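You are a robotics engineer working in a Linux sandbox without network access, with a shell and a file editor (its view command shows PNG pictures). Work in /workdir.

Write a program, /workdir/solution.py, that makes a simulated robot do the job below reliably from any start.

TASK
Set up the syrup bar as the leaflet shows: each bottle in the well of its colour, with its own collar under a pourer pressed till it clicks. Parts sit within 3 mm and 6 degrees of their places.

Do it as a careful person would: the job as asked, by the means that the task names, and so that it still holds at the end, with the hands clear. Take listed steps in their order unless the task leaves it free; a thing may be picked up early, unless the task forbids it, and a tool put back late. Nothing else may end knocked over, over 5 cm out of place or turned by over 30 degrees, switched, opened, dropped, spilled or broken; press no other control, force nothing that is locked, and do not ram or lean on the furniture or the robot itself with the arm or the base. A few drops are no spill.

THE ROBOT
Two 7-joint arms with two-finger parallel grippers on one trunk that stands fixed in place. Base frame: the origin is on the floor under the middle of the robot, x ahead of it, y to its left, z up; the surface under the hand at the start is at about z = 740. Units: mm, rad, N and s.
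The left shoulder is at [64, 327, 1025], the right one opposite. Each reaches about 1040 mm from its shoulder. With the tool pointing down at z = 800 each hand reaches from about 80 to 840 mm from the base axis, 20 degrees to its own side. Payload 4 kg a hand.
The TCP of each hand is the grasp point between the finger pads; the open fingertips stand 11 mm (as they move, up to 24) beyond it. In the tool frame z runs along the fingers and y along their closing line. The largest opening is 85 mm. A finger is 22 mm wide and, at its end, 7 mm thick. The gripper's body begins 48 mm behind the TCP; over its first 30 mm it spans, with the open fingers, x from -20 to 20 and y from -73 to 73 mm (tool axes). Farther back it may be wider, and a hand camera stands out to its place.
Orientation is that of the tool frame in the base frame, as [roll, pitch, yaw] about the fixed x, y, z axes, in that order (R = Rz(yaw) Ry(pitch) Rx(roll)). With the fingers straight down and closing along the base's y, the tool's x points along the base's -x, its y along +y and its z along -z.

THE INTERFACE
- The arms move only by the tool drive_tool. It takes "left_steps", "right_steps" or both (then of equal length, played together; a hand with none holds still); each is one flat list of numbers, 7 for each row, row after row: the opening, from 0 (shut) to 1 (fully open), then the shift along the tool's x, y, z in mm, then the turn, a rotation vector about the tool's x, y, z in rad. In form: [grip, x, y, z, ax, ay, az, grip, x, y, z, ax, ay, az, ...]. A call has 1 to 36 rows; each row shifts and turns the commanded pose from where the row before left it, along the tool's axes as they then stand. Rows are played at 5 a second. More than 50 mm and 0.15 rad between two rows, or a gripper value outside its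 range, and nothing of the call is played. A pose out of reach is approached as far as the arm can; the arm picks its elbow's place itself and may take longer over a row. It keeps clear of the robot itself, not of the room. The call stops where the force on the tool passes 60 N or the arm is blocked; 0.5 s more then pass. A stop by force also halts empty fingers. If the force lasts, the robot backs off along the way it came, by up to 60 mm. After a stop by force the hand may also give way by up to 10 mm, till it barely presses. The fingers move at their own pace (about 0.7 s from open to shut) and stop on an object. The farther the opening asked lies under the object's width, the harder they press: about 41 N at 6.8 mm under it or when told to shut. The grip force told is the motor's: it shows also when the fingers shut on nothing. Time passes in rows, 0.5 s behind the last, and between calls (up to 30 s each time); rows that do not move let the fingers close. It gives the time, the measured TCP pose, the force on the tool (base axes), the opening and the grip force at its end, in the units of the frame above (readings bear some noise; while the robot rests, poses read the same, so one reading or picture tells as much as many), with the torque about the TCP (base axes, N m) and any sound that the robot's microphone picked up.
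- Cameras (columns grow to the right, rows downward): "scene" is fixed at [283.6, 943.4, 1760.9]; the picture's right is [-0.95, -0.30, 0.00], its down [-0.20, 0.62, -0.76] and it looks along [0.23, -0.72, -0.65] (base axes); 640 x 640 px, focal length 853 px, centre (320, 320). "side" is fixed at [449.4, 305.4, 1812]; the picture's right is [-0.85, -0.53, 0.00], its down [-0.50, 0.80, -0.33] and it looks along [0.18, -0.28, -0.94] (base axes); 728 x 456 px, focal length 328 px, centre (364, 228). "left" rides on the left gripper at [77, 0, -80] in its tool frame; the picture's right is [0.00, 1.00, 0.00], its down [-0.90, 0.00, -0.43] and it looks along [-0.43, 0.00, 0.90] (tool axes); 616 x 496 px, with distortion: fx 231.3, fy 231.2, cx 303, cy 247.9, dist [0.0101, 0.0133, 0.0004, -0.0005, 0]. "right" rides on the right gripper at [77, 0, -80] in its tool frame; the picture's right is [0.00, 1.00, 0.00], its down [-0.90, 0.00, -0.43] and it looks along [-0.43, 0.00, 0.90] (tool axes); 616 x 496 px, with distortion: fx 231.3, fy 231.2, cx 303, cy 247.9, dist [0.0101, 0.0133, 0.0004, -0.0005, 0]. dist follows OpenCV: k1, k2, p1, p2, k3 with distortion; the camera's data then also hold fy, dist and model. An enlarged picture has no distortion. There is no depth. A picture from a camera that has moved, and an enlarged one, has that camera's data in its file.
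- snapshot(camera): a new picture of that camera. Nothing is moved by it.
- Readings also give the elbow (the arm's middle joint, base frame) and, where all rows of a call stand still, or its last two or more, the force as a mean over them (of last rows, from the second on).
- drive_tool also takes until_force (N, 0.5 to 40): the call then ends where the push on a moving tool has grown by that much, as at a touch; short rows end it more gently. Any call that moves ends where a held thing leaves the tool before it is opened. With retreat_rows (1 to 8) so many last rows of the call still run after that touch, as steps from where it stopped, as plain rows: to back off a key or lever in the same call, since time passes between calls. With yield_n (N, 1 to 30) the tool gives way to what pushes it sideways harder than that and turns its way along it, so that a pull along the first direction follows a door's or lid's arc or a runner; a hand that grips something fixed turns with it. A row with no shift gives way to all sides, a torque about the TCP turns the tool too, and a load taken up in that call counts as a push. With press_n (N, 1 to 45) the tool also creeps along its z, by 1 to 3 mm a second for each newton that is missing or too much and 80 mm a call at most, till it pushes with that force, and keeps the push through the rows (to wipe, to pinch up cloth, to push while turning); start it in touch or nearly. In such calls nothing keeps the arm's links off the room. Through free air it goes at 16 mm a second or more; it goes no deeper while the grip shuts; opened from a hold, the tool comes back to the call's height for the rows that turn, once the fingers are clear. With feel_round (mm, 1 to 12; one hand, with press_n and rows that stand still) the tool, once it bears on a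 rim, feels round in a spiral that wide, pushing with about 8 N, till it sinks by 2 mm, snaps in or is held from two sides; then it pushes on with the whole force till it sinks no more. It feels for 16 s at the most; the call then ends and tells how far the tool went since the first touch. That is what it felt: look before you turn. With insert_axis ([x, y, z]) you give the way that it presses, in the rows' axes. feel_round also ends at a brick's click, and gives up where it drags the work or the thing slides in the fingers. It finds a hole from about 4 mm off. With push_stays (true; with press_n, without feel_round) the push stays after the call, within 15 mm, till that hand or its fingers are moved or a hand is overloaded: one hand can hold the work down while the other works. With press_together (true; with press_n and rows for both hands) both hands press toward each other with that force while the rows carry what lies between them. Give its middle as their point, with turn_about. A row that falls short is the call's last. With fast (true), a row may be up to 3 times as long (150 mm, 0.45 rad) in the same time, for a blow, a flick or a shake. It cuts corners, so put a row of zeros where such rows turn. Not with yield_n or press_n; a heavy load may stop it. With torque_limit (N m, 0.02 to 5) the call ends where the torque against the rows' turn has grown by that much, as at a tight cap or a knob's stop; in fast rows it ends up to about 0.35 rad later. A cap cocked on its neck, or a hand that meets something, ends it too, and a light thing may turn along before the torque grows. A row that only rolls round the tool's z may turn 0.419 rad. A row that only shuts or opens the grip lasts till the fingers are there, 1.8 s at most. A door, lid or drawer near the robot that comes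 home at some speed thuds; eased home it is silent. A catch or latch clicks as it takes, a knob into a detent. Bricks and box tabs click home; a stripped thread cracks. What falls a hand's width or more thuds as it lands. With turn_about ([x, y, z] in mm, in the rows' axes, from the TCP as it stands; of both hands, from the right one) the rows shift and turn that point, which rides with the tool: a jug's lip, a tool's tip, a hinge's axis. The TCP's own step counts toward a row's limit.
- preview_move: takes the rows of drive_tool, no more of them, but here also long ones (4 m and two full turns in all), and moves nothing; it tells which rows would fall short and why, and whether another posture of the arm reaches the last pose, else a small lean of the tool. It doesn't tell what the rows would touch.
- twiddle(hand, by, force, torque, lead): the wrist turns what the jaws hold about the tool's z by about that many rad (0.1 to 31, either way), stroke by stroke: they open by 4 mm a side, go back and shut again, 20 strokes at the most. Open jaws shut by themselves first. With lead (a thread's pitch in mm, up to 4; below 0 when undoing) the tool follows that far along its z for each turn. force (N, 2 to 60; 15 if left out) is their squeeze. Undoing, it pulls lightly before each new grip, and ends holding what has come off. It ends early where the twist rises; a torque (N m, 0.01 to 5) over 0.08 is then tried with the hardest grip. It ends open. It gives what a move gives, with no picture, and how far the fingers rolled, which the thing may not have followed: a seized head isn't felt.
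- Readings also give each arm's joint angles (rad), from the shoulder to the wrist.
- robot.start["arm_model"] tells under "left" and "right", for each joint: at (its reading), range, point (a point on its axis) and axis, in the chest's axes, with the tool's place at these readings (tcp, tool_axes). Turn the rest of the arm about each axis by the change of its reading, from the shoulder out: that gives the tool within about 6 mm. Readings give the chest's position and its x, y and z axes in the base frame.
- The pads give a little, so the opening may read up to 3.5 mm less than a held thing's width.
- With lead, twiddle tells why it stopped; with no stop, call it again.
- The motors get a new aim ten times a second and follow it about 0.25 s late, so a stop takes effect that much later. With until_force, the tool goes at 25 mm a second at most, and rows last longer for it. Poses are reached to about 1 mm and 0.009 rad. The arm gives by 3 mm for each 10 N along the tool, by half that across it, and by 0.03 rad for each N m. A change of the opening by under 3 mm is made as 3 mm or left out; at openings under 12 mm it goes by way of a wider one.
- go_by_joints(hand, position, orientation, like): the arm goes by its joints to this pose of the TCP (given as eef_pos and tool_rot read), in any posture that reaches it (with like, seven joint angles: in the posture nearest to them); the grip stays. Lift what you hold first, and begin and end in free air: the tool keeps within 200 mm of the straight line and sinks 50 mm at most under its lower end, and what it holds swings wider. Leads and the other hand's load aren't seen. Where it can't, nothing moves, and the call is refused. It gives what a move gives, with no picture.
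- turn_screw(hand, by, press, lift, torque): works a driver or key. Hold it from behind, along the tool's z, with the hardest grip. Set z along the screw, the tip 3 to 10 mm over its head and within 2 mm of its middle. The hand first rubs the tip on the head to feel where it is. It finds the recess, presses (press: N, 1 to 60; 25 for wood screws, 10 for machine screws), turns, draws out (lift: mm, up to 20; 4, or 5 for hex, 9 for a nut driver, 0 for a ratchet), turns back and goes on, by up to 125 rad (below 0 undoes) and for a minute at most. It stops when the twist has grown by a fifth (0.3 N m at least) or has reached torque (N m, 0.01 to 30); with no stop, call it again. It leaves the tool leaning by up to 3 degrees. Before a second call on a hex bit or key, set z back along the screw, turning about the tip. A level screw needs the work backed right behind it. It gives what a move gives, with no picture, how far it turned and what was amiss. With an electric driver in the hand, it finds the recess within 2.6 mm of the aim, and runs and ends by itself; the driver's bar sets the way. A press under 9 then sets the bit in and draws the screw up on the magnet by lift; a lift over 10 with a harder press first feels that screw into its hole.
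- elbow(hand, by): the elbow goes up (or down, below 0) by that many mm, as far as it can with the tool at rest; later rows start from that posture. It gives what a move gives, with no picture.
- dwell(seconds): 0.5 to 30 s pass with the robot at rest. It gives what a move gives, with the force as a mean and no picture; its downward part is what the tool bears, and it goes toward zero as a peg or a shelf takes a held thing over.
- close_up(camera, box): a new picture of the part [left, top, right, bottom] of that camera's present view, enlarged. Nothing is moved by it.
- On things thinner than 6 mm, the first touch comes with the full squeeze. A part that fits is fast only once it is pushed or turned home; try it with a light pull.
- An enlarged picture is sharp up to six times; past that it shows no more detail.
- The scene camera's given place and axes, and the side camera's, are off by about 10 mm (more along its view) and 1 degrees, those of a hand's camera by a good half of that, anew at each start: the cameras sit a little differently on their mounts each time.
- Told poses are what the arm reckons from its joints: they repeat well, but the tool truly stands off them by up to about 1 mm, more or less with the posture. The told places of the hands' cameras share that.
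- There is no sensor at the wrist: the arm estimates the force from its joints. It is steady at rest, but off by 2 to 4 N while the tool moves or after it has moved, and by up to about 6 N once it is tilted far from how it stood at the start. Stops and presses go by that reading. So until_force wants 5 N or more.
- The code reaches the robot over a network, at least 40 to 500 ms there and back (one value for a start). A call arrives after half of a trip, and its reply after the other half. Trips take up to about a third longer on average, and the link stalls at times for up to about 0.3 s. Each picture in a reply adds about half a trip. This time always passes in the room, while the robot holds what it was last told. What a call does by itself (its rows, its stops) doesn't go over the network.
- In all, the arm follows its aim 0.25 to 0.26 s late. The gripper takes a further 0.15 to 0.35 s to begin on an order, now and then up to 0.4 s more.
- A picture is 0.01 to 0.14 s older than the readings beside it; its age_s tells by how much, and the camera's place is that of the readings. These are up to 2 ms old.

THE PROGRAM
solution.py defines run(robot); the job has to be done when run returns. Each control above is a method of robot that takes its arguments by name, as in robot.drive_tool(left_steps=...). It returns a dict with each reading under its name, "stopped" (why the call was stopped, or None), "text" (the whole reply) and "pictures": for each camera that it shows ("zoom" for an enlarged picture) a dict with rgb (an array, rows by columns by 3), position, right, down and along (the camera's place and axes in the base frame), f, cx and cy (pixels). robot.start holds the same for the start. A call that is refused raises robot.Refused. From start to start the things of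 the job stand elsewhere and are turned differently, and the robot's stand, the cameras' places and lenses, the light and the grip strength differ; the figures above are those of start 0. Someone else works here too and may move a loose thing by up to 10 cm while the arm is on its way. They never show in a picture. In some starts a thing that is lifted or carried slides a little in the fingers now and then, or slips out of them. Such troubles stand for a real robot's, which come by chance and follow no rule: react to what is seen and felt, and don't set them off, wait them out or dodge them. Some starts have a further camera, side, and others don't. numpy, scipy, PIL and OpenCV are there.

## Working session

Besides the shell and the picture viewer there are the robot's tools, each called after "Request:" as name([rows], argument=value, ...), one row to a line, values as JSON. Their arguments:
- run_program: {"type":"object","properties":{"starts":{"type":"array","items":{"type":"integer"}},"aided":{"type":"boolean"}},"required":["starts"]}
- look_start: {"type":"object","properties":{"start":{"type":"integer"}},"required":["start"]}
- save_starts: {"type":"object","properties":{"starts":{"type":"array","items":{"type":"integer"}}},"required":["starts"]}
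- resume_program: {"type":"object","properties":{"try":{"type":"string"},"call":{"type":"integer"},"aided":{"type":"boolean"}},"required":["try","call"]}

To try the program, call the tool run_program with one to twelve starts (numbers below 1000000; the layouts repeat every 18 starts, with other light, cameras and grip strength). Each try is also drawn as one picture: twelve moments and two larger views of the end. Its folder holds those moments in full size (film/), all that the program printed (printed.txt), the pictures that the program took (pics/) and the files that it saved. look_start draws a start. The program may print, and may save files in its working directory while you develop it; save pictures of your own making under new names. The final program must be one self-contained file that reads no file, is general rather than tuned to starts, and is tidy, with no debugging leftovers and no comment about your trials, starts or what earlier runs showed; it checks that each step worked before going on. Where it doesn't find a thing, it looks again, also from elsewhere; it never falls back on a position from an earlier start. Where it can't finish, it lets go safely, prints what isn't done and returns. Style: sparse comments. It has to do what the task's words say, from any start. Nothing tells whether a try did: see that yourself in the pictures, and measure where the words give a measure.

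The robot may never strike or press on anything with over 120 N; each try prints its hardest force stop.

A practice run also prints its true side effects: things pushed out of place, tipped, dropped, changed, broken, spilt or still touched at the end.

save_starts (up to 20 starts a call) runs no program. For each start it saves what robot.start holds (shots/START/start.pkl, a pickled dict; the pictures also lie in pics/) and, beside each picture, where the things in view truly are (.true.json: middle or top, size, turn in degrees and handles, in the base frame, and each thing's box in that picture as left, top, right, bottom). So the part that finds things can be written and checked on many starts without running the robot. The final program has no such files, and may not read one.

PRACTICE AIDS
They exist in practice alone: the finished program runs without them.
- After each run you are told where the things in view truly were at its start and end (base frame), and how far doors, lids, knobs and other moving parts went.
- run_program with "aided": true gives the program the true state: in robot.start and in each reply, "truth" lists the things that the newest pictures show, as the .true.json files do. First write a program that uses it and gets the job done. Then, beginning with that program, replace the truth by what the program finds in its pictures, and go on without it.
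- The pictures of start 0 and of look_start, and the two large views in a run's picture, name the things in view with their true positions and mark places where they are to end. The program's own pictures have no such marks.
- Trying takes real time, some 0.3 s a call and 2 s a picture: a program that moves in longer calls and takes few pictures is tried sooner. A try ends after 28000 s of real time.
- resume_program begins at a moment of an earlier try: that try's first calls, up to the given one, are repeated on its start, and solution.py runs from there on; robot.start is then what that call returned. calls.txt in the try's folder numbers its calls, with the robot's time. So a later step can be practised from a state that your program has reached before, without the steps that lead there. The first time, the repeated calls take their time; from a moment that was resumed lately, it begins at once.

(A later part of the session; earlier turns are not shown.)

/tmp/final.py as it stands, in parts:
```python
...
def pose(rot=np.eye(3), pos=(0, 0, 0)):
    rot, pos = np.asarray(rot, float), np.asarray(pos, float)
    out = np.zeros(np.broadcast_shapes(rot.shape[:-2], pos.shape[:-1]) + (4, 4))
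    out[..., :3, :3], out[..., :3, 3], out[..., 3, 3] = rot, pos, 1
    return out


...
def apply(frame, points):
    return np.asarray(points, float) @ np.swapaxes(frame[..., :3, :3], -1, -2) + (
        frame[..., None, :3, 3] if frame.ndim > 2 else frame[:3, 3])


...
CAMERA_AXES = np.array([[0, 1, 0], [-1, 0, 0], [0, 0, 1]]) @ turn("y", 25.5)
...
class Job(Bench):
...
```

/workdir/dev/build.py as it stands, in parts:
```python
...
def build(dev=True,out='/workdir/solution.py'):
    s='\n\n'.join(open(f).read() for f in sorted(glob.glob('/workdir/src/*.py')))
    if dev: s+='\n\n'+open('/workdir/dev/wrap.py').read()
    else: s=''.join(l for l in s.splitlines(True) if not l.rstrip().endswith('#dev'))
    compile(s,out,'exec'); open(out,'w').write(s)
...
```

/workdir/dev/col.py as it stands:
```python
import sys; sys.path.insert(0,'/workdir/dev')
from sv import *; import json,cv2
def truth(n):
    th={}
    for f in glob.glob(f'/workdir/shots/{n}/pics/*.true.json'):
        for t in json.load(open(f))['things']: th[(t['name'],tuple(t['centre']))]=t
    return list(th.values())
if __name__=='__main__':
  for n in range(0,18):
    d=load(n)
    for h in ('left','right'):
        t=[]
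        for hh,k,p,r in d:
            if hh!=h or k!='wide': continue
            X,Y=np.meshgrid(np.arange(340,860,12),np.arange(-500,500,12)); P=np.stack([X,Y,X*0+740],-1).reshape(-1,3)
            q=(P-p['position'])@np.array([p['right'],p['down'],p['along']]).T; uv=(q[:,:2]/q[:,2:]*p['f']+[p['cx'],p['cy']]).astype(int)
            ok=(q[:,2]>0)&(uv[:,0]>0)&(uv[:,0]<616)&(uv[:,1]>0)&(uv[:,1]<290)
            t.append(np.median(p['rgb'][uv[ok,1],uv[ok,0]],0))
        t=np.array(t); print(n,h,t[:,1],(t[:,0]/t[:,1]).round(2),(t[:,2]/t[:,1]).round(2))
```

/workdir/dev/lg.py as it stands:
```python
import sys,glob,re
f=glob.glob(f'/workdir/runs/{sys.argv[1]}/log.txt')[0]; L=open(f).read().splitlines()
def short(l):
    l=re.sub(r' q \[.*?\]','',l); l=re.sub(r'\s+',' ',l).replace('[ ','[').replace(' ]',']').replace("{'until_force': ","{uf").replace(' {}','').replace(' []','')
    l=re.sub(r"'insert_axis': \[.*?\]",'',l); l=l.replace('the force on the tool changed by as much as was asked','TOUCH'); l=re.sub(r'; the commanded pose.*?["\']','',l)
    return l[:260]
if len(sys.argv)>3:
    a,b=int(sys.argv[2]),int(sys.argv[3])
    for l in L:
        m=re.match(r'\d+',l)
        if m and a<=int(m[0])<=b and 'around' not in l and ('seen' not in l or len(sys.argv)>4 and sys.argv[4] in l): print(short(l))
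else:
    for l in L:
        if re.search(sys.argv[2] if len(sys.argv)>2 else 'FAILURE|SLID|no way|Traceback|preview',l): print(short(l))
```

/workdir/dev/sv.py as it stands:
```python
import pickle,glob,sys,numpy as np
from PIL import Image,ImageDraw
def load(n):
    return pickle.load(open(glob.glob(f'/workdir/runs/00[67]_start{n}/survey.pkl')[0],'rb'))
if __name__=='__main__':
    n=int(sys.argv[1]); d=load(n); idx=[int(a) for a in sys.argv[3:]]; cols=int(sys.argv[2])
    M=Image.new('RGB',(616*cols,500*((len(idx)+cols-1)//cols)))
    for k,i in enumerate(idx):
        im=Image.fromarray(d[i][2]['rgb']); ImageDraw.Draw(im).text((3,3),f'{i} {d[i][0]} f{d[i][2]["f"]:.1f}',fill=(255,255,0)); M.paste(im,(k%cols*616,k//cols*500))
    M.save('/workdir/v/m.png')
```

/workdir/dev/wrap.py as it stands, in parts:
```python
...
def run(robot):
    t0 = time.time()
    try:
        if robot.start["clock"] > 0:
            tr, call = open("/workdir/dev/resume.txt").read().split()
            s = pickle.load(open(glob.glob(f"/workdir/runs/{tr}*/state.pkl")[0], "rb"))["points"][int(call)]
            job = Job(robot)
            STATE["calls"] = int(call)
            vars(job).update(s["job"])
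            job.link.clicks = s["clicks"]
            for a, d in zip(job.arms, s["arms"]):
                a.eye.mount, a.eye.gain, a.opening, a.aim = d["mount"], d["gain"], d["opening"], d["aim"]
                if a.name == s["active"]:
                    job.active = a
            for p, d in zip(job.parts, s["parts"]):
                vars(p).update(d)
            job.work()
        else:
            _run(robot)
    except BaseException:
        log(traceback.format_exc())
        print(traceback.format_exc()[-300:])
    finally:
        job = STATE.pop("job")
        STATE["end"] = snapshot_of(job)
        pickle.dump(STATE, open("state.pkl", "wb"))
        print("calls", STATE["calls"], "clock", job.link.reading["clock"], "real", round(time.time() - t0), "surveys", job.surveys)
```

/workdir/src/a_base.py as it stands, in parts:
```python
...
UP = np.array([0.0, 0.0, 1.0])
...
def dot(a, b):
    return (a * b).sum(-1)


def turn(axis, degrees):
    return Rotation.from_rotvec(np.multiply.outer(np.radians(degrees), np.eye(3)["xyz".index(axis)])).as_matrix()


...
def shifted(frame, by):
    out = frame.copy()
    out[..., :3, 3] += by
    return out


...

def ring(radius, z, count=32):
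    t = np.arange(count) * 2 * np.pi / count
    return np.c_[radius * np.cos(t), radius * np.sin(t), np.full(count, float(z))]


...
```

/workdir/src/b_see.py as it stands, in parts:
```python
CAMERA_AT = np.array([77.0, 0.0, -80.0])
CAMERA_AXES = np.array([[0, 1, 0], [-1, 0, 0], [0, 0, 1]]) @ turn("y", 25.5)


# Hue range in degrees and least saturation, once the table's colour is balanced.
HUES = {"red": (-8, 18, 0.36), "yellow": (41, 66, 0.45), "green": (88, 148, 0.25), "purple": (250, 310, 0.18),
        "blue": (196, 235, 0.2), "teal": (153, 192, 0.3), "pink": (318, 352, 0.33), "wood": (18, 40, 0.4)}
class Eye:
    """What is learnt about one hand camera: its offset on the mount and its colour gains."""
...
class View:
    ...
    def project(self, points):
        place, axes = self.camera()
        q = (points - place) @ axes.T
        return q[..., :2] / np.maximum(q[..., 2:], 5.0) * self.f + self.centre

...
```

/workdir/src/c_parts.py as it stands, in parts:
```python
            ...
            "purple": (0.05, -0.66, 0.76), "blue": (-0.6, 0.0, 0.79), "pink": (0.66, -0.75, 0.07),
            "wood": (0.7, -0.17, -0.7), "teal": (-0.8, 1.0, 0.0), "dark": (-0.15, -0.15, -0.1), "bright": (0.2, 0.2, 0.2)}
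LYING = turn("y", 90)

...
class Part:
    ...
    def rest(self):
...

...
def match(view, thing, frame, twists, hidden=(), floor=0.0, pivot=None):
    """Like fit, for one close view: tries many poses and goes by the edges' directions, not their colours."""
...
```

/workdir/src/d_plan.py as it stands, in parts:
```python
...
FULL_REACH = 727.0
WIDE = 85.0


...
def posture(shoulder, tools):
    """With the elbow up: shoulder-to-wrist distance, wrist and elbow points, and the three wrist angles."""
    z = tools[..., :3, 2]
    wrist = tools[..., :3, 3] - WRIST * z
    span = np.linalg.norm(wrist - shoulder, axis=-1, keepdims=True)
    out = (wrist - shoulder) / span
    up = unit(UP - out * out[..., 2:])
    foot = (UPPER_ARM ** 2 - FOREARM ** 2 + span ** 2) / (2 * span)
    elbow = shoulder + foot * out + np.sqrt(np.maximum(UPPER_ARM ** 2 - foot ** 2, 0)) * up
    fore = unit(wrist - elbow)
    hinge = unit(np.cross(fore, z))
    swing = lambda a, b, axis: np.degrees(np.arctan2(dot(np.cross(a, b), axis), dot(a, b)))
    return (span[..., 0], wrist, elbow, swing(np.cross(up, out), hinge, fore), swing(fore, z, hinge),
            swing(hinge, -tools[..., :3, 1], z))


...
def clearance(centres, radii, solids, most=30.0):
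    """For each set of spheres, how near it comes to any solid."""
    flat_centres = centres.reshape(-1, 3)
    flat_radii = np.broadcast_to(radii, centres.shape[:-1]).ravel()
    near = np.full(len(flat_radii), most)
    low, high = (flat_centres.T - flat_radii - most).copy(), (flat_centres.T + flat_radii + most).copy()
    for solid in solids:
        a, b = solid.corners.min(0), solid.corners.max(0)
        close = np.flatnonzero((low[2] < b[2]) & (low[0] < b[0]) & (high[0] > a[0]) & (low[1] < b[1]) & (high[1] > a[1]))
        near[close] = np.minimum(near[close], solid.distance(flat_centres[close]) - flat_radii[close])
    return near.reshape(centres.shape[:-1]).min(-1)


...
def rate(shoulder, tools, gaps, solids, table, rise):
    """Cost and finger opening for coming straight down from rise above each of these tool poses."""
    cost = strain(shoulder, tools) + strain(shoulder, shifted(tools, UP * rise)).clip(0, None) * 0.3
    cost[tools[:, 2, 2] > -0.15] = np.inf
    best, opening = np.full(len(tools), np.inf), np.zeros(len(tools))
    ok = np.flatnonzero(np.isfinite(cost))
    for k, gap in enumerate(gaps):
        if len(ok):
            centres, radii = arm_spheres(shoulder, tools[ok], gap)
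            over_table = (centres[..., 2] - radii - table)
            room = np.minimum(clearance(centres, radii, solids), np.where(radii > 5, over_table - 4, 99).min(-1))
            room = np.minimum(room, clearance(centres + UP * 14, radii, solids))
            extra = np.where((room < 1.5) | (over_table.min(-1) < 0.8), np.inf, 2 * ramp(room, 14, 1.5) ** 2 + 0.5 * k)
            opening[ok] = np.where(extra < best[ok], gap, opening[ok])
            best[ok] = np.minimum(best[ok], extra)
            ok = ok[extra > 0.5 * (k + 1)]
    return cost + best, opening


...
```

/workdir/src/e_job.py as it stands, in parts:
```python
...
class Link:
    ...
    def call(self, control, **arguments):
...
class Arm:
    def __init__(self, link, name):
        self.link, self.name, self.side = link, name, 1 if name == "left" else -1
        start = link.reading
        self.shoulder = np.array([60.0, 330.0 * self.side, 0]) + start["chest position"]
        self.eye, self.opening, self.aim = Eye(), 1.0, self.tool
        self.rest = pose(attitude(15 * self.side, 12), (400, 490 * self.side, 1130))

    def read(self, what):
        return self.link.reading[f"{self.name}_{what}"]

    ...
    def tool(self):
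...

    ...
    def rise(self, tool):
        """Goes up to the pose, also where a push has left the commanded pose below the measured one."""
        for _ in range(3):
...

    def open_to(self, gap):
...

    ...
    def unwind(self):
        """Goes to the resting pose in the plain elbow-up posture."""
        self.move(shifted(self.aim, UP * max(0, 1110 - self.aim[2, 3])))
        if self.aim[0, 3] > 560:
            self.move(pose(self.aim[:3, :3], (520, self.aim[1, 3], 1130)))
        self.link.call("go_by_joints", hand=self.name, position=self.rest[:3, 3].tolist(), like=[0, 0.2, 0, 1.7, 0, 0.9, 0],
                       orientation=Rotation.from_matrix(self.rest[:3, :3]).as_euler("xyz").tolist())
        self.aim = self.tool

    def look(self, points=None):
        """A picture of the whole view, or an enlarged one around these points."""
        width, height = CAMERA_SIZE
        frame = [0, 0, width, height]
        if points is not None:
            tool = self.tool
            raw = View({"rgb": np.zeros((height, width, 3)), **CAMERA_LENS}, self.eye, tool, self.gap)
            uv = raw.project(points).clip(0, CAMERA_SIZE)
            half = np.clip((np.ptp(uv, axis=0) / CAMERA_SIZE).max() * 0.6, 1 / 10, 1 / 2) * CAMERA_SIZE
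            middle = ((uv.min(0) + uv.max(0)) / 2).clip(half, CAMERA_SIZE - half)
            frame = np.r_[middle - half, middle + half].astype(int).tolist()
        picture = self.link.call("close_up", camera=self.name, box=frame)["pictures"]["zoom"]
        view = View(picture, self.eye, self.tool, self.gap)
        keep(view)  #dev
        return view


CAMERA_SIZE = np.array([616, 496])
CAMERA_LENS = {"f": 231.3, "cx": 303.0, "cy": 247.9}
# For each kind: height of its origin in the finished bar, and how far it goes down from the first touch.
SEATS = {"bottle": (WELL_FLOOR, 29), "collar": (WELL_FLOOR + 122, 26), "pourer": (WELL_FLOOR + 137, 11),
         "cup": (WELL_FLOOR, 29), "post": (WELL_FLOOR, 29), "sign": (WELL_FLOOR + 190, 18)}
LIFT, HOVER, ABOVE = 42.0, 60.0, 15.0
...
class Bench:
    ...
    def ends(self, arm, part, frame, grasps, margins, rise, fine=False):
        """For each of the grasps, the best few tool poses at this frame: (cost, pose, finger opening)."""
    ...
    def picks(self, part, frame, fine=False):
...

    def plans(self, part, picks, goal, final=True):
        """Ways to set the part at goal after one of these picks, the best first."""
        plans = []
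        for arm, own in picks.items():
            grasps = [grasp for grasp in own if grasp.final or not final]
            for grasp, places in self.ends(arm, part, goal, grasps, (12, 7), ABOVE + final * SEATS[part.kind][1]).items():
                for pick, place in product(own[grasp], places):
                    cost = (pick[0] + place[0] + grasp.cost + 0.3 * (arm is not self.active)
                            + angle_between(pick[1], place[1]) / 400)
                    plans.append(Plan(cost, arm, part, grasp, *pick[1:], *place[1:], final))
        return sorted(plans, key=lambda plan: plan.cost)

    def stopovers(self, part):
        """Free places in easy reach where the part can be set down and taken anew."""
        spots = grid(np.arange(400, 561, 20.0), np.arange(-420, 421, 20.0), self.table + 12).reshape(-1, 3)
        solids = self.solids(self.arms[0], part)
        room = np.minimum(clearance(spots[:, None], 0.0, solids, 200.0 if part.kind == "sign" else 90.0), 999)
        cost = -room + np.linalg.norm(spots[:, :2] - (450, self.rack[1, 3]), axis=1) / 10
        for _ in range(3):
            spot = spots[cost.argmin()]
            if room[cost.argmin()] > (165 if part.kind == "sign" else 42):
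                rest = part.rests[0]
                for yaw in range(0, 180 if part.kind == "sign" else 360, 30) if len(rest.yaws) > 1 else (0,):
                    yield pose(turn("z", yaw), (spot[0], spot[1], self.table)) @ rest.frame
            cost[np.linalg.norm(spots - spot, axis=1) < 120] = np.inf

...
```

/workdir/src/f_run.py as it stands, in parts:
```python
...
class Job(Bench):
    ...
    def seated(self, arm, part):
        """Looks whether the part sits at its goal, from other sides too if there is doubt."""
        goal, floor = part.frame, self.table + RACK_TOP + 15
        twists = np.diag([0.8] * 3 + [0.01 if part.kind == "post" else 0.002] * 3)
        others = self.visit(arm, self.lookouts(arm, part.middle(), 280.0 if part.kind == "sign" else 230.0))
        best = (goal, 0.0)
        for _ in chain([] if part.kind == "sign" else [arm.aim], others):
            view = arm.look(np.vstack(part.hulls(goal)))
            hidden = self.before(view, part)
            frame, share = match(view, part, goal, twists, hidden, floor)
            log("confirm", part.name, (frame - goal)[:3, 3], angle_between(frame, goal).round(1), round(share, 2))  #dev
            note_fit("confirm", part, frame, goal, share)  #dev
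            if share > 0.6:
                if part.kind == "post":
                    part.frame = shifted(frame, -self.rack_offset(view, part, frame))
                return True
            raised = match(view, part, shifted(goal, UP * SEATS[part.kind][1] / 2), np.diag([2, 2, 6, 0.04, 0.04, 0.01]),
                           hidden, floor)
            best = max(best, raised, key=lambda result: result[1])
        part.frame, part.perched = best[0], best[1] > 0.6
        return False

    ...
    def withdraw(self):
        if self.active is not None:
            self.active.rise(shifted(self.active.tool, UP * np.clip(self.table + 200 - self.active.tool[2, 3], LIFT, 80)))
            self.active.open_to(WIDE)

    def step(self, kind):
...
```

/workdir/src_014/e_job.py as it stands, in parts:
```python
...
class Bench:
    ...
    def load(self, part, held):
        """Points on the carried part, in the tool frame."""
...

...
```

```bash
cd /workdir; python3 - <<'E'
def sub(f,a,b):
    s=open(f).read(); assert s.count(a)==1,(f,a,s.count(a)); open(f,'w').write(s.replace(a,b))
sub('src/c_parts.py','''"dark": (-0.15, -0.15, -0.1), "bright"''','''"dark": (-0.15, -0.15, -0.1),
            "bright"''')
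sub('src/d_plan.py','''        close = np.flatnonzero((low[2] < b[2]) & (low[0] < b[0]) & (high[0] > a[0]) & (low[1] < b[1]) & (high[1] > a[1]))
''','''        beside = (low[0] < b[0]) & (high[0] > a[0]) & (low[1] < b[1]) & (high[1] > a[1])
        close = np.flatnonzero(beside & (low[2] < b[2]))
''')
sub('src/e_job.py','''        self.link.call("go_by_joints", hand=self.name, position=self.rest[:3, 3].tolist(), like=[0, 0.2, 0, 1.7, 0, 0.9, 0],
''','''        self.link.call("go_by_joints", hand=self.name, position=self.rest[:3, 3].tolist(), like=ELBOW_UP,
''')
sub('src/d_plan.py','''WIDE = 85.0
''','''ELBOW_UP = [0, 0.2, 0, 1.7, 0, 0.9, 0]
WIDE = 85.0
''')
sub('src/e_job.py','''        plans = []
        for arm, own in picks.items():
            grasps = [grasp for grasp in own if grasp.final or not final]
            for grasp, places in self.ends(arm, part, goal, grasps, (12, 7), ABOVE + final * SEATS[part.kind][1]).items():
''','''        plans, rise = [], ABOVE + final * SEATS[part.kind][1]
        for arm, own in picks.items():
            grasps = [grasp for grasp in own if grasp.final or not final]
            for grasp, places in self.ends(arm, part, goal, grasps, (12, 7), rise).items():
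''')
sub('src/f_run.py','''            raised = match(view, part, shifted(goal, UP * SEATS[part.kind][1] / 2), np.diag([2, 2, 6, 0.04, 0.04, 0.01]),
                           hidden, floor)
''','''            halfway = shifted(goal, UP * SEATS[part.kind][1] / 2)
            raised = match(view, part, halfway, np.diag([2, 2, 6, 0.04, 0.04, 0.01]), hidden, floor)
''')
sub('src/f_run.py','''        if self.active is not None:
            self.active.rise(shifted(self.active.tool, UP * np.clip(self.table + 200 - self.active.tool[2, 3], LIFT, 80)))
            self.active.open_to(WIDE)
''','''        arm = self.active
        if arm is not None:
            arm.rise(shifted(arm.tool, UP * np.clip(self.table + 200 - arm.tool[2, 3], LIFT, 80)))
            arm.open_to(WIDE)
''')
sub('src/e_job.py','''CAMERA_SIZE = np.array([616, 496])
CAMERA_LENS = {"f": 231.3, "cx": 303.0, "cy": 247.9}
''','')
sub('src/b_see.py','''turn("y", 25.5)


# Hue''','''turn("y", 25.5)
CAMERA_SIZE = np.array([616, 496])
CAMERA_LENS = {"f": 231.3, "cx": 303.0, "cy": 247.9}

# Hue''')
sub('src/d_plan.py','''        room = np.minimum(clearance(centres, radii, solids), np.where''','''        room = np.minimum(clearance(centres, radii, solids), np.where''') if False else None
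sub('src/d_plan.py','''over_table = (centres[..., 2] - radii - table)''','''over_table = centres[..., 2] - radii - table''')
sub('src/e_job.py','''room = np.minimum(clearance(spots[:, None], 0.0, solids, 200.0 if part.kind == "sign" else 90.0), 999)''','''room = clearance(spots[:, None], 0.0, solids, 200.0 if part.kind == "sign" else 90.0)''')
sub('src/d_plan.py','''    swing = lambda a, b, axis: np.degrees(np.arctan2(dot(np.cross(a, b), axis), dot(a, b)))
    return (span[..., 0], wrist, elbow, swing(np.cross(up, out), hinge, fore), swing(fore, z, hinge),
            swing(hinge, -tools[..., :3, 1], z))
''','''    return (span[..., 0], wrist, elbow, angle_about(np.cross(up, out), hinge, fore), angle_about(fore, z, hinge),
            angle_about(hinge, -tools[..., :3, 1], z))
''')
sub('src/a_base.py','''def ring(radius''','''def angle_about(a, b, axis):
    return np.degrees(np.arctan2(dot(np.cross(a, b), axis), dot(a, b)))


def ring(radius''')
E
python3 dev/build.py; python3 - <<'E'
import pickle,glob
for f in sorted(glob.glob('/workdir/shots/*/start.pkl'))[:40:4]:
    s=pickle.load(open(f,'rb')); p=s['pictures']['left']; q=s['pictures']['right']
    print(f.split('/')[-2], p['rgb'].shape, round(p['f'],1), round(p['cx'],1), round(p['cy'],1), '|', q['rgb'].shape, round(q['f'],1), round(q['cx'],1), round(q['cy'],1), list(s['pictures']))
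E
```

```text
0 (496, 616, 3) 231.3 303.0 247.9 | (496, 616, 3) 231.3 303.0 247.9 ['scene', 'right', 'left', 'side']
1001 (496, 616, 3) 231.3 303.0 247.9 | (496, 616, 3) 231.3 303.0 247.9 ['scene', 'right', 'left', 'side']
13 (496, 616, 3) 231.3 303.0 247.9 | (496, 616, 3) 231.3 303.0 247.9 ['scene', 'right', 'left', 'side']
17 (496, 616, 3) 231.3 303.0 247.9 | (496, 616, 3) 231.3 303.0 247.9 ['scene', 'right', 'left', 'side']
20 (496, 616, 3) 231.3 303.0 247.9 | (496, 616, 3) 231.3 303.0 247.9 ['scene', 'right', 'left', 'side']
24 (496, 616, 3) 231.3 303.0 247.9 | (496, 616, 3) 231.3 303.0 247.9 ['scene', 'right', 'left', 'side']
3 (496, 616, 3) 231.3 303.0 247.9 | (496, 616, 3) 231.3 303.0 247.9 ['scene', 'right', 'left', 'side']
6 (496, 616, 3) 231.3 303.0 247.9 | (496, 616, 3) 231.3 303.0 247.9 ['scene', 'right', 'left', 'side']
9 (496, 616, 3) 231.3 303.0 247.9 | (496, 616, 3) 231.3 303.0 247.9 ['scene', 'right', 'left', 'side']
```

```bash
cd /workdir/dev; python3 - <<'E'
from lib import *
import pickle,glob
np.set_printoptions(precision=3,suppress=True)
for f in sorted(glob.glob('/workdir/shots/*/start.pkl'))[:40:5]:
    s=pickle.load(open(f,'rb'))
    for n in ('left','right'):
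        p=s['pictures'][n]; T=pose(Rotation.from_euler('xyz',s[n+'_tool_rot']).as_matrix(),s[n+'_eef_pos'])
        print(f.split('/')[-2],n,apply(np.linalg.inv(T),p['position']).round(1),T[:3,:3].T@p['along'],T[:3,:3].T@p['right'],end=' | ')
    print()
print(CAMERA_AXES)
E
grep -h calibrated /workdir/runs/016*/log.txt | cut -c1-230
```

```text
0 left [ 75.6  -0.2 -80.4] [-0.431  0.001  0.902] [-0.     1.    -0.001] | 0 right [ 76.5   0.2 -79.1] [-0.432  0.002  0.902] [ 0.001  1.    -0.001] | 
11 left [ 75.9   0.2 -80.6] [-0.431  0.001  0.902] [-0.     1.    -0.001] | 11 right [ 76.8   0.5 -79.2] [-0.432  0.001  0.902] [-0.     1.    -0.001] | 
15 left [ 75.9   0.8 -80.3] [-0.43   0.002  0.903] [ 0.002  1.    -0.001] | 15 right [ 76.8   0.4 -78.5] [-0.43   0.002  0.903] [ 0.     1.    -0.001] | 
2 left [ 77.6  -0.9 -80.4] [-0.429 -0.001  0.903] [0.    1.    0.001] | 2 right [ 76.9  -0.3 -79.2] [-0.428 -0.001  0.904] [-0.     1.     0.001] | 
24 left [ 78.6  -0.3 -80.4] [-0.429  0.001  0.903] [-0.001  1.    -0.001] | 24 right [ 77.1  -0.2 -78.9] [-0.428  0.     0.904] [-0.001  1.    -0.001] | 
4 left [ 78.1  -1.3 -80.4] [-0.431  0.001  0.903] [-0.001  1.    -0.001] | 4 right [ 76.7  -1.  -79. ] [-0.431 -0.     0.902] [-0.001  1.     0.   ] | 
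77003 left [ 76.3  -1.3 -80.6] [-0.429 -0.001  0.903] [-0.001  1.     0.001] | 77003 right [ 76.1  -0.3 -78.6] [-0.43   0.     0.903] [ 0.  1. -0.] | 
[[ 0.     1.     0.   ]
 [-0.903  0.    -0.431]
 [-0.431  0.     0.903]]
46 calibrated [679.9  50.1 740.3] -0.0004971291424573241 0.9866190900981266 [array([ 0.6, -0.7, -2.7,  6.8,  7.8, 14.5]), array([ -0.2,   0.8,   6.1,  -8.3,  -8.5, -10.5])] [0 1 2 3 4] [0.7 0.9 0.7 0.6 0.8]
46 calibrated [ 680.4 -100.   739.8] -0.28002336674371303 0.9862038273253226 [array([-2.1, -5.6, -3.7,  1.4, -4.5, 13.5]), array([ 2.2, -6.3, -3. ,  0.1,  2.8,  3.2])] [0 1 2 3 4] [0.7 1.  0.7 0.6 0.8]
46 calibrated [680.2   0.2 740.1] 0.05572021099779119 0.9851150202976996 [array([  5.5,   0.6,   6.6, -16.6,  -2.2,   2.5]), array([ 1.8,  7.3,  4.4, 10. , -1.6,  0.3])] [0 1 2 3 4] [0.6 1.  0.7 0.6 0.8]
46 calibrated [679.9 -49.3 739.8] 0.12597328271042937 0.9887438090950023 [array([-2. ,  2.5, -5.6, -2. , -8.1,  8. ]), array([ 1.1,  1.2, -1.6,  3.8, -5.1,  1.6])] [0 1 2 3 4] [0.6 1.  0.7 0.6 0.8]
46 calibrated [680.   -0.1 739.9] 0.0684299339142458 0.9831634913602126 [array([ -2.4,   1.2, -10.1,  -1.8,  -4.3,   5.3]), array([10.3, -1.7, -4. , -2.4, -0.7, -2.9])] [0 1 2 3 4] [0.6 1.  0.7 0.6 0.8]
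46 calibrated [679.8  50.3 739.3] 0.08151391072371524 0.9878651685393258 [array([ 1. , -2.6,  5.9, -0.4,  8. ,  9.4]), array([ -2.1,   3.5,   5.8,   9. , -12.8,   4.4])] [0 1 2 3 4] [0.7 1.  0.7 0.6 0.7]
46 calibrated [679.9 -49.8 740. ] -0.015020646342680568 0.9873472949389179 [array([-5.3, -3.7, -1.3,  7.8, -0.4, -8.5]), array([ -2.6,   7.5,  -9.7, -17.1, -16.1,  11.1])] [0 1 2 3 4] [0.6 1.  0.6 0.6 0.8]
46 calibrated [680.2 -50.1 739.9] 0.009764972937160044 0.984182776801406 [array([-6.9, -1.8, -3.2,  5.5,  3.5, -5. ]), array([-3.1,  2.6, -4. ,  1.2, 12.1, -0.2])] [0 1 2 3 4] [0.6 1.  0.6 0.6 0.7]
42 calibrated [ 679.8 -100.8  740. ] -0.06317861765408443 0.9900117508813161 [array([ 1.2,  1. , 11.4, -5.5, -0. ,  2.4]), array([ 3.2, -1.9, -1.8,  3.8,  9. , -1.2])] [0 1 2 3 4] [0.5 0.9 0.6 0.7 0.8]
42 calibrated [680.  -99.9 740.2] -0.06249760380863126 0.9934484812388327 [array([ 1.2,  2. , -3.4,  2.8,  1.9,  8.1]), array([-5.7,  1.4,  5.4,  4.5,  1.2,  7.6])] [0 1 2 3 4] [0.6 0.9 0.7 0.7 0.8]
```

```bash
cd /workdir; python3 - <<'E'
def sub(f,a,b):
    s=open(f).read(); assert s.count(a)==1,(f,a,s.count(a)); open(f,'w').write(s.replace(a,b))
sub('src/b_see.py','''CAMERA_SIZE = np.array([616, 496])
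CAMERA_LENS = {"f": 231.3, "cx": 303.0, "cy": 247.9}
''','')
sub('src/e_job.py','''        width, height = CAMERA_SIZE
        frame = [0, 0, width, height]
        if points is not None:
            tool = self.tool
            raw = View({"rgb": np.zeros((height, width, 3)), **CAMERA_LENS}, self.eye, tool, self.gap)
            uv = raw.project(points).clip(0, CAMERA_SIZE)
            half = np.clip((np.ptp(uv, axis=0) / CAMERA_SIZE).max() * 0.6, 1 / 10, 1 / 2) * CAMERA_SIZE
            middle = ((uv.min(0) + uv.max(0)) / 2).clip(half, CAMERA_SIZE - half)
''','''        whole = View(self.lens, self.eye, self.tool, self.gap)
        frame = [0, 0, *whole.size.tolist()]
        if points is not None:
            uv = whole.project(points).clip(0, whole.size)
            half = np.clip((np.ptp(uv, axis=0) / whole.size).max() * 0.6, 1 / 10, 1 / 2) * whole.size
            middle = ((uv.min(0) + uv.max(0)) / 2).clip(half, whole.size - half)
''')
sub('src/e_job.py','''        self.eye, self.opening, self.aim = Eye(), 1.0, self.tool
''','''        self.eye, self.lens = Eye(), start["pictures"][name]
        self.opening, self.aim = 1.0, self.tool
''')
sub('dev/wrap.py','''            job = Job(robot)
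''','''            robot.start["pictures"] = pickle.load(open("/workdir/shots/0/start.pkl", "rb"))["pictures"]
            job = Job(robot)
''')
E
python3 dev/build.py; cat dev/lib.py | head -62; cd dev; python3 sim.py 17 | tail -5
```

```text
import sys,glob; sys.path.insert(0,'/workdir/dev')
for _f in sorted(glob.glob('/workdir/src/*.py')): exec(compile(open(_f).read(),_f,'exec'))
from sv import load
from col import truth
import pickle,time
from PIL import Image,ImageDraw
np.set_printoptions(suppress=True,linewidth=200,precision=2,legacy='1.25')
def notes(r): return ""
def reading_pose(r,h): return pose(Rotation.from_euler('xyz',r[h+'_tool_rot']).as_matrix(),r[h+'_eef_pos'])
def survey(n):
    eyes={h:Eye() for h in('left','right')}
    return eyes,[View(p,eyes[h],reading_pose(r,h),r[h+'_finger_gap']) for h,k,p,r in load(n)]
def sheet(ims,cols,f='/workdir/v/m.png'):
    ims=[np.ascontiguousarray(i if i.ndim==3 else np.dstack([i]*3)).clip(0,255).astype(np.uint8) for i in ims]
    h=max(i.shape[0] for i in ims); w=max(i.shape[1] for i in ims); M=np.zeros((h*((len(ims)+cols-1)//cols),w*cols,3),np.uint8)
    for k,i in enumerate(ims): M[k//cols*h:k//cols*h+i.shape[0],k%cols*w:k%cols*w+i.shape[1]]=i
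    Image.fromarray(M).save(f)
def calibrated(n):
    eyes,vs=survey(n); R,c=pickle.load(open('/workdir/dev/cal.pkl','rb'))[n]
    for h in eyes: eyes[h].mount,eyes[h].gain=c[h]
    return R,eyes,vs
import json
def runview(run,num,eye,gap=85):
    f=glob.glob(f'/workdir/runs/{run:03d}_*/pics/{num:03d}_*.png')[0]; d=json.load(open(f[:-4]+'.json')); d['rgb']=np.array(Image.open(f).convert('RGB'))
    ax=Rotation.from_matrix([d['right'],d['down'],d['along']]).as_matrix(); Rt=ax.T@CAMERA_AXES
    return View(d,eye,pose(Rt,np.array(d['position'])-Rt@CAMERA_AT),gap)
def overlay(v,items,k=1,hand=True):
    im=cv2.resize((v.map('rgb')*170).clip(0,255).astype(np.uint8),None,fx=k,fy=k,interpolation=cv2.INTER_CUBIC)
    if hand:
        cs,_=cv2.findContours(v.map('hand').astype(np.uint8),cv2.RETR_LIST,cv2.CHAIN_APPROX_NONE); cv2.drawContours(im,[c*k for c in cs],-1,(255,128,0),1)
    for p,F in items:
        for pts,nn,st in outline(v,p,F,v.map('hand')):
            for u in (v.project(pts)+.5)*k-.5: cv2.circle(im,tuple(np.round(u*16).astype(int).tolist()),14,(0,255,255) if st!='steel' else (255,0,255),-1,cv2.LINE_AA,4)
    return im
VERBOSE=[0]
def log(*a):
    if VERBOSE[0]: print(*a)
def keep(v): pass
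def count_call(r): pass
def note_fit(*a): pass
class FakeRobot:
    def __init__(s,n): s.start=pickle.load(open(f'/workdir/shots/{n}/start.pkl','rb'))
STATE={"calls":0}
def checkpoint(j): pass
class Run:
    def __init__(s,name):
        s.dir=sorted(glob.glob(f'/workdir/runs/{name}*'))[0]; s.state=pickle.load(open(s.dir+'/state.pkl','rb')); e=s.state['end']
        s.eyes={}
        for h,d in zip(('left','right'),e['arms']): s.eyes[h]=Eye(); s.eyes[h].mount,s.eyes[h].gain=d['mount'],d['gain']
        s.files=sorted(glob.glob(s.dir+'/pics/*_zoom.png'),key=lambda f:int(f.split('/')[-1].split('_')[0]))[-len(s.state['views']):]; s.rack=e['job']['rack']; s.calls=[v['call'] for v in s.state['views']]
    def view(s,call):
        k=s.calls.index(call); m=s.state['views'][k]
        return View(dict(rgb=np.array(Image.open(s.files[k]).convert('RGB')),f=m['f'],cx=m['centre'][0]+.5,cy=m['centre'][1]+.5),s.eyes[m['arm']],m['tool'],m['gap'])
    def survey(s,k=0):
        return [v for v in (s.view(c) for c in s.calls[:16]) if v.f<250]
    def job(s,call=None):
        j=Job(FakeRobot(0)); d=s.state['points'][call] if call else s.state['end']; vars(j).update(d['job'])
        for a,x in zip(j.arms,d['arms']):
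            a.eye,a.aim=s.eyes[a.name],x['aim']
            if a.name==d['active']: j.active=a
        for p,x in zip(j.parts,d['parts']): vars(p).update(x)
        return j
17 coll 2.7 t35; pou>>r 5.5 t10/10; sig>>r 5.8 t-15 a40; sigr 2.5 t50 a0;  8
```

Request:
run_program(starts=[18,20,21,23,28,35])

```text
start 18: the program ran to its end; ended at 932 s after 589 calls; force stops 0; side effects: none; picture: runs/017_start18/film.png
truly, at the start (base frame, mm): red syrup bottle middle [592.0, 401.0, 814.0], turned 172.0 degrees; red collar middle [406.0, -26.0, 746.0], turned -107.0 degrees; yellow syrup bottle middle [726.0, 210.0, 814.0], turned -117.0 degrees; yellow collar middle [513.0, 179.0, 746.0], turned -40.0 degrees; green syrup bottle middle [682.0, 332.0, 814.0], turned -12.0 degrees; green collar middle [544.0, 64.0, 746.0], turned 39.0 degrees; purple syrup bottle middle [598.0, 209.0, 814.0], turned -128.0 degrees; purple collar middle [428.0, -114.0, 746.0], turned 27.0 degrees; blue syrup bottle middle [485.0, 279.0, 814.0], turned 131.0 degrees; blue collar middle [395.0, -188.0, 746.0], turned -6.0 degrees; white straw cup middle [382.0, -409.0, 800.0], turned 101.0 degrees; sign post middle [696.0, -419.0, 844.0], turned -99.0 degrees; sign post middle [761.0, -429.0, 844.0], turned -99.0 degrees; pink sign middle [595.0, -324.0, 765.0], turned 179.0 degrees; black pourer middle [526.0, -8.0, 756.0], turned -109.0 degrees; black pourer middle [797.0, 91.0, 756.0], turned -11.0 degrees
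truly, at the end (base frame, mm): red syrup bottle middle [680.0, 130.0, 820.0], turned 161.0 degrees; red collar middle [680.0, 130.0, 874.0], turned -95.0 degrees; yellow syrup bottle middle [680.0, 59.0, 820.0], turned -127.0 degrees; yellow collar middle [680.0, 58.0, 874.0], turned 31.0 degrees; green syrup bottle middle [680.0, -14.0, 820.0], turned -36.0 degrees; green collar middle [680.0, -14.0, 874.0], turned 75.0 degrees; purple syrup bottle middle [680.0, -87.0, 820.0], turned -142.0 degrees; purple collar middle [680.0, -87.0, 874.0], turned -21.0 degrees; blue syrup bottle middle [680.0, -159.0, 820.0], turned 107.0 degrees; blue collar middle [680.0, -159.0, 874.0], turned -43.0 degrees; white straw cup middle [680.0, -229.0, 806.0], turned 77.0 degrees; sign post middle [736.0, -195.0, 850.0], turned -87.0 degrees; sign post middle [736.0, 94.0, 850.0], turned -77.0 degrees; pink sign middle [735.0, -51.0, 961.0], turned 90.0 degrees; black pourer middle [680.0, -159.0, 906.0], turned 112.0 degrees; black pourer middle [680.0, 59.0, 906.0], turned -178.0 degrees
note: the pourer is not where it was
The syrup bar is set up.
calls 589 clock 932.3 real 792 surveys 2

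start 20: the program ran to its end; ended at 896 s after 497 calls; force stops 0; side effects: none; picture: runs/017_start20/film.png
truly, at the start (base frame, mm): red syrup bottle middle [766.0, 213.0, 814.0], turned 96.0 degrees; red collar middle [828.0, 121.0, 746.0], turned -92.0 degrees; yellow syrup bottle middle [553.0, -4.0, 814.0], turned 59.0 degrees; yellow collar middle [802.0, -67.0, 746.0], turned 177.0 degrees; green syrup bottle middle [660.0, 406.0, 814.0], turned -41.0 degrees; green collar middle [702.0, 319.0, 746.0], turned -56.0 degrees; purple syrup bottle middle [902.0, 254.0, 814.0], turned 22.0 degrees; purple collar middle [505.0, 180.0, 746.0], turned 31.0 degrees; blue syrup bottle middle [548.0, 292.0, 814.0], turned -106.0 degrees; blue collar middle [400.0, -201.0, 746.0], turned 83.0 degrees; white straw cup middle [418.0, -457.0, 800.0], turned 7.0 degrees; sign post middle [633.0, -462.0, 844.0], turned -79.0 degrees; sign post middle [698.0, -449.0, 844.0], turned -79.0 degrees; pink sign middle [782.0, -335.0, 765.0], turned 16.0 degrees; black pourer middle [487.0, -158.0, 756.0], turned 25.0 degrees; black pourer middle [402.0, -30.0, 756.0], turned -43.0 degrees
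truly, at the end (base frame, mm): red syrup bottle middle [680.0, 130.0, 820.0], turned 96.0 degrees; red collar middle [680.0, 130.0, 874.0], turned -91.0 degrees; yellow syrup bottle middle [680.0, 58.0, 820.0], turned 71.0 degrees; yellow collar middle [680.0, 58.0, 874.0], turned -146.0 degrees; green syrup bottle middle [680.0, -13.0, 820.0], turned -66.0 degrees; green collar middle [680.0, -13.0, 874.0], turned -79.0 degrees; purple syrup bottle middle [680.0, -85.0, 820.0], turned 22.0 degrees; purple collar middle [680.0, -85.0, 874.0], turned 7.0 degrees; blue syrup bottle middle [681.0, -158.0, 820.0], turned -94.0 degrees; blue collar middle [680.0, -158.0, 874.0], turned 143.0 degrees; white straw cup middle [681.0, -230.0, 806.0], turned -30.0 degrees; sign post middle [736.0, -194.0, 850.0], turned -55.0 degrees; sign post middle [736.0, 95.0, 850.0], turned -66.0 degrees; pink sign middle [736.0, -49.0, 961.0], turned 90.0 degrees; black pourer middle [680.0, 130.0, 906.0], turned 156.0 degrees; black pourer middle [680.0, 58.0, 906.0], turned 167.0 degrees
The syrup bar is set up.
calls 497 clock 895.3 real 727 surveys 1

start 21: the program ran to its end; ended at 1157 s after 712 calls; force stops 0; side effects: none; picture: runs/017_start21/film.png
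truly, at the start (base frame, mm): red syrup bottle middle [575.0, 104.0, 814.0], turned -91.0 degrees; red collar middle [794.0, 108.0, 746.0], turned 78.0 degrees; yellow syrup bottle middle [450.0, 144.0, 814.0], turned -159.0 degrees; yellow collar middle [571.0, -226.0, 746.0], turned 27.0 degrees; green syrup bottle middle [589.0, 350.0, 814.0], turned -93.0 degrees; green collar middle [497.0, 243.0, 746.0], turned -26.0 degrees; purple syrup bottle middle [355.0, -126.0, 814.0], turned 167.0 degrees; purple collar middle [509.0, -308.0, 746.0], turned 177.0 degrees; blue syrup bottle middle [900.0, 122.0, 814.0], turned 60.0 degrees; blue collar middle [493.0, -117.0, 746.0], turned -18.0 degrees; white straw cup middle [857.0, -467.0, 800.0], turned 85.0 degrees; sign post middle [639.0, -518.0, 844.0], turned -116.0 degrees; sign post middle [699.0, -546.0, 844.0], turned -116.0 degrees; pink sign middle [650.0, -445.0, 765.0], turned 0.0 degrees; black pourer middle [477.0, 77.0, 756.0], turned -178.0 degrees; black pourer middle [595.0, -398.0, 756.0], turned 177.0 degrees
truly, at the end (base frame, mm): red syrup bottle middle [681.0, 30.0, 820.0], turned -92.0 degrees; red collar middle [681.0, 30.0, 874.0], turned 51.0 degrees; yellow syrup bottle middle [680.0, -42.0, 820.0], turned 179.0 degrees; yellow collar middle [680.0, -42.0, 874.0], turned 38.0 degrees; green syrup bottle middle [681.0, -113.0, 820.0], turned -92.0 degrees; green collar middle [681.0, -114.0, 874.0], turned -51.0 degrees; purple syrup bottle middle [680.0, -186.0, 820.0], turned 143.0 degrees; purple collar middle [680.0, -186.0, 874.0], turned 178.0 degrees; blue syrup bottle middle [680.0, -258.0, 820.0], turned 36.0 degrees; blue collar middle [679.0, -258.0, 874.0], turned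 -35.0 degrees; white straw cup middle [681.0, -330.0, 806.0], turned 127.0 degrees; sign post middle [736.0, -294.0, 850.0], turned -104.0 degrees; sign post middle [736.0, -6.0, 850.0], turned -81.0 degrees; pink sign middle [736.0, -151.0, 961.0], turned -90.0 degrees; black pourer middle [680.0, -42.0, 906.0], turned -115.0 degrees; black pourer middle [680.0, -258.0, 906.0], turned -92.0 degrees
note: the fingers missed the pourer
note: the cup slipped out
The syrup bar is set up.
calls 712 clock 1157.2 real 967 surveys 3

start 23: the program ran to its end; ended at 816 s after 526 calls; force stops 0; side effects: none; picture: runs/017_start23/film.png
truly, at the start (base frame, mm): red syrup bottle middle [678.0, 412.0, 814.0], turned 84.0 degrees; red collar middle [526.0, 187.0, 746.0], turned 127.0 degrees; yellow syrup bottle middle [681.0, 493.0, 814.0], turned 16.0 degrees; yellow collar middle [867.0, -161.0, 746.0], turned -97.0 degrees; green syrup bottle middle [763.0, 363.0, 814.0], turned 77.0 degrees; green collar middle [438.0, -25.0, 746.0], turned -11.0 degrees; purple syrup bottle middle [652.0, 310.0, 814.0], turned 79.0 degrees; purple collar middle [460.0, 331.0, 746.0], turned -109.0 degrees; blue syrup bottle middle [427.0, 185.0, 814.0], turned 116.0 degrees; blue collar middle [787.0, -116.0, 746.0], turned 40.0 degrees; white straw cup middle [424.0, -146.0, 800.0], turned -132.0 degrees; sign post middle [605.0, -363.0, 844.0], turned -62.0 degrees; sign post middle [663.0, -331.0, 844.0], turned -62.0 degrees; pink sign middle [750.0, -256.0, 765.0], turned -178.0 degrees; black pourer middle [777.0, 237.0, 756.0], turned -177.0 degrees; black pourer middle [811.0, 168.0, 756.0], turned 173.0 degrees
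truly, at the end (base frame, mm): red syrup bottle middle [680.0, 230.0, 820.0], turned 84.0 degrees; red collar middle [680.0, 230.0, 874.0], turned 126.0 degrees; yellow syrup bottle middle [680.0, 158.0, 820.0], turned -8.0 degrees; yellow collar middle [680.0, 158.0, 874.0], turned -71.0 degrees; green syrup bottle middle [680.0, 85.0, 820.0], turned 67.0 degrees; green collar middle [680.0, 85.0, 874.0], turned 1.0 degrees; purple syrup bottle middle [681.0, 14.0, 820.0], turned 55.0 degrees; purple collar middle [680.0, 14.0, 874.0], turned -133.0 degrees; blue syrup bottle middle [680.0, -59.0, 820.0], turned 100.0 degrees; blue collar middle [681.0, -59.0, 874.0], turned 71.0 degrees; white straw cup middle [680.0, -131.0, 806.0], turned -109.0 degrees; sign post middle [736.0, 194.0, 850.0], turned -62.0 degrees; sign post middle [736.0, -94.0, 850.0], turned -49.0 degrees; pink sign middle [736.0, 50.0, 961.0], turned 90.0 degrees; black pourer middle [680.0, 85.0, 906.0], turned -168.0 degrees; black pourer middle [680.0, 158.0, 906.0], turned -144.0 degrees
The syrup bar is set up.
calls 526 clock 816.1 real 711 surveys 1

start 28: the program ran to its end; ended at 878 s after 493 calls; force stops 0; side effects: none; picture: runs/017_start28/film.png
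truly, at the start (base frame, mm): red syrup bottle middle [559.0, 303.0, 814.0], turned -61.0 degrees; red collar middle [498.0, 188.0, 746.0], turned 70.0 degrees; yellow syrup bottle middle [805.0, 127.0, 814.0], turned -105.0 degrees; yellow collar middle [798.0, -125.0, 746.0], turned 108.0 degrees; green syrup bottle middle [731.0, 336.0, 814.0], turned 6.0 degrees; green collar middle [875.0, 267.0, 746.0], turned 110.0 degrees; purple syrup bottle middle [795.0, 19.0, 814.0], turned 42.0 degrees; purple collar middle [775.0, 261.0, 746.0], turned -115.0 degrees; blue syrup bottle middle [584.0, 215.0, 814.0], turned -56.0 degrees; blue collar middle [478.0, 37.0, 746.0], turned 133.0 degrees; white straw cup middle [778.0, -223.0, 800.0], turned -174.0 degrees; sign post middle [642.0, -527.0, 844.0], turned -70.0 degrees; sign post middle [704.0, -505.0, 844.0], turned -70.0 degrees; pink sign middle [522.0, -338.0, 765.0], turned -32.0 degrees; black pourer middle [358.0, 17.0, 756.0], turned 31.0 degrees; black pourer middle [479.0, -157.0, 756.0], turned -100.0 degrees
truly, at the end (base frame, mm): red syrup bottle middle [680.0, 80.0, 820.0], turned -74.0 degrees; red collar middle [681.0, 80.0, 874.0], turned 69.0 degrees; yellow syrup bottle middle [681.0, 8.0, 820.0], turned -117.0 degrees; yellow collar middle [681.0, 8.0, 874.0], turned 108.0 degrees; green syrup bottle middle [680.0, -64.0, 820.0], turned -18.0 degrees; green collar middle [681.0, -64.0, 874.0], turned 98.0 degrees; purple syrup bottle middle [680.0, -137.0, 820.0], turned 30.0 degrees; purple collar middle [680.0, -137.0, 874.0], turned -127.0 degrees; blue syrup bottle middle [680.0, -208.0, 820.0], turned -93.0 degrees; blue collar middle [680.0, -208.0, 874.0], turned 145.0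 degrees; white straw cup middle [679.0, -281.0, 806.0], turned -138.0 degrees; sign post middle [736.0, 43.0, 850.0], turned -58.0 degrees; sign post middle [736.0, -245.0, 850.0], turned -58.0 degrees; pink sign middle [736.0, -102.0, 961.0], turned -90.0 degrees; black pourer middle [681.0, 8.0, 906.0], turned -96.0 degrees; black pourer middle [680.0, -64.0, 906.0], turned -177.0 degrees
The syrup bar is set up.
calls 493 clock 877.6 real 704 surveys 1

start 35: the program ran to its end; ended at 1111 s after 738 calls; force stops 0; side effects: none; picture: runs/017_start35/film.png
truly, at the start (base frame, mm): red syrup bottle middle [638.0, 376.0, 814.0], turned -169.0 degrees; red collar middle [372.0, -88.0, 746.0], turned 126.0 degrees; yellow syrup bottle middle [826.0, 111.0, 814.0], turned 82.0 degrees; yellow collar middle [451.0, 11.0, 746.0], turned -104.0 degrees; green syrup bottle middle [659.0, 500.0, 814.0], turned 45.0 degrees; green collar middle [943.0, 255.0, 746.0], turned -93.0 degrees; purple syrup bottle middle [782.0, 234.0, 814.0], turned 32.0 degrees; purple collar middle [531.0, -52.0, 746.0], turned -97.0 degrees; blue syrup bottle middle [439.0, 355.0, 814.0], turned 122.0 degrees; blue collar middle [541.0, 287.0, 746.0], turned -155.0 degrees; white straw cup middle [455.0, -115.0, 800.0], turned 57.0 degrees; sign post middle [689.0, -394.0, 844.0], turned -59.0 degrees; sign post middle [746.0, -360.0, 844.0], turned -59.0 degrees; pink sign middle [814.0, -118.0, 765.0], turned 100.0 degrees; black pourer middle [601.0, -71.0, 756.0], turned 68.0 degrees; black pourer middle [458.0, 72.0, 756.0], turned -12.0 degrees
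truly, at the end (base frame, mm): red syrup bottle middle [680.0, 180.0, 820.0], turned 179.0 degrees; red collar middle [681.0, 180.0, 874.0], turned 165.0 degrees; yellow syrup bottle middle [680.0, 108.0, 820.0], turned 106.0 degrees; yellow collar middle [680.0, 108.0, 874.0], turned -94.0 degrees; green syrup bottle middle [680.0, 36.0, 820.0], turned 10.0 degrees; green collar middle [680.0, 36.0, 874.0], turned -81.0 degrees; purple syrup bottle middle [680.0, -36.0, 820.0], turned 20.0 degrees; purple collar middle [681.0, -36.0, 874.0], turned -85.0 degrees; blue syrup bottle middle [680.0, -108.0, 820.0], turned 158.0 degrees; blue collar middle [680.0, -108.0, 874.0], turned -178.0 degrees; white straw cup middle [455.0, -115.0, 800.0], turned 57.0 degrees; sign post middle [689.0, -394.0, 844.0], turned -59.0 degrees; sign post middle [746.0, -360.0, 844.0], turned -59.0 degrees; pink sign middle [814.0, -118.0, 765.0], turned 100.0 degrees; black pourer middle [606.0, -71.0, 752.0], turned 14.0 degrees; black pourer middle [680.0, -108.0, 906.0], turned -157.0 degrees
note: the fingers missed the purple collar
note: the fingers missed the pourer
note: there is no way to place the pourer
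note: there is no way to place the pourer
note: there is no way to place the pourer
note: there is no way to place the pourer
note: there is no way to place the pourer
note: there is no way to place the pourer
Stopped: there is no way to place the pourer.
Not done: pourer, cup, post, post, sign.
calls 738 clock 1110.7 real 913 surveys 8
```

```bash
cd /workdir/dev; python3 lg.py 017_start35 "FAILURE|plan pourer|seen pourer|inspect pourer" | cut -c1-250
```

```text
46 seen pourer [(0.95, 592.2, -92.6, 0), (0.91, 564.5, -228.1, 0), (0.82, 435.1, 77.1, 0), (0.77, 719.9, -284.5, 0), (0.75, 518.3, -249.6, 0), (0.61, 515.3, -263.9, 1), (0.59, 563.0, -218.2, 1)]
159 FAILURE the fingers missed the purple collar
207 seen pourer [(0.86, 592.2, -92.9, 0), (0.85, 564.5, -227.6, 0), (0.82, 719.6, -284.0, 0), (0.77, 518.4, -249.4, 0), (0.75, 435.3, 76.9, 0), (0.62, 515.7, -263.8, 1), (0.62, 563.3, -219.2, 1)]
310 plan pourer left 1.08 direct pick [457.5 72.5 766.7] [-11. -35. -0.] 49.5 place [670.2 -112.3 905.3] [24. 55. -0.] 43.5
316 inspect pourer [-1.5 0.7 0.] 1.4 0.83 colour 1 at [433.8 77.5 755.6]
341 plan pourer left 1.34 direct pick [562. -207.6 767.1] [-83. 25. 0.] 49.5 place [670.7 173.5 902.8] [-144. -65. -0.] 43.5
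347 inspect pourer [-0.7 -0.7 0.] 0.4 0.75 colour 1 at [563.8 -228.3 755.6]
371 plan pourer right 1.4 direct pick [514.1 -273.6 765.6] [-100. -45. -0.] 49.5 place [670.3 110.3 907.1] [-12. 45. -0.] 43.5
379 inspect pourer [-0.4 -2.1 0.] 1.0 0.88 colour 1 at [518. -251.6 755.6]
404 plan pourer right 1.89 direct pick [722.3 -268.2 766.4] [-100. 12. 0.] 49.5 place [669.6 38.5 898.6] [168. -78. -0.] 43.5
410 inspect pourer [0.4 -1.1 0.] 1.9 0.85 colour 1 at [720. -285.2 755.6]
435 plan pourer right 5.5 relay pick [589.3 -52.9 767.3] [69. 5. -56.] 12.5 place [433.5 -234.3 776.] [-30. 5. -12.] 19.5
441 inspect pourer [-2. -0.2 0.] 0.5 0.8 colour 1 at [590.3 -93. 755.6]
446 FAILURE the fingers missed the pourer
494 seen pourer [(0.71, 598.3, -92.3, 0), (0.61, 601.4, -82.0, 1), (0.07, 772.3, 16.1, 1)]
494 FAILURE there is no way to place the pourer
542 seen pourer [(0.67, 598.4, -91.8, 0), (0.63, 602.0, -82.2, 1)]
542 FAILURE there is no way to place the pourer
590 seen pourer [(0.69, 598.5, -91.2, 0), (0.59, 601.7, -82.0, 1), (0.13, 760.5, 21.1, 1)]
590 FAILURE there is no way to place the pourer
638 seen pourer [(0.72, 598.5, -91.0, 0), (0.57, 602.0, -82.1, 1)]
638 FAILURE there is no way to place the pourer
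686 seen pourer [(0.66, 598.1, -91.9, 0), (0.63, 601.7, -82.1, 1), (0.13, 771.2, -3.7, 1)]
686 FAILURE there is no way to place the pourer
734 seen pourer [(0.68, 599.2, -92.0, 0), (0.63, 602.3, -82.4, 1)]
734 FAILURE there is no way to place the pourer
```

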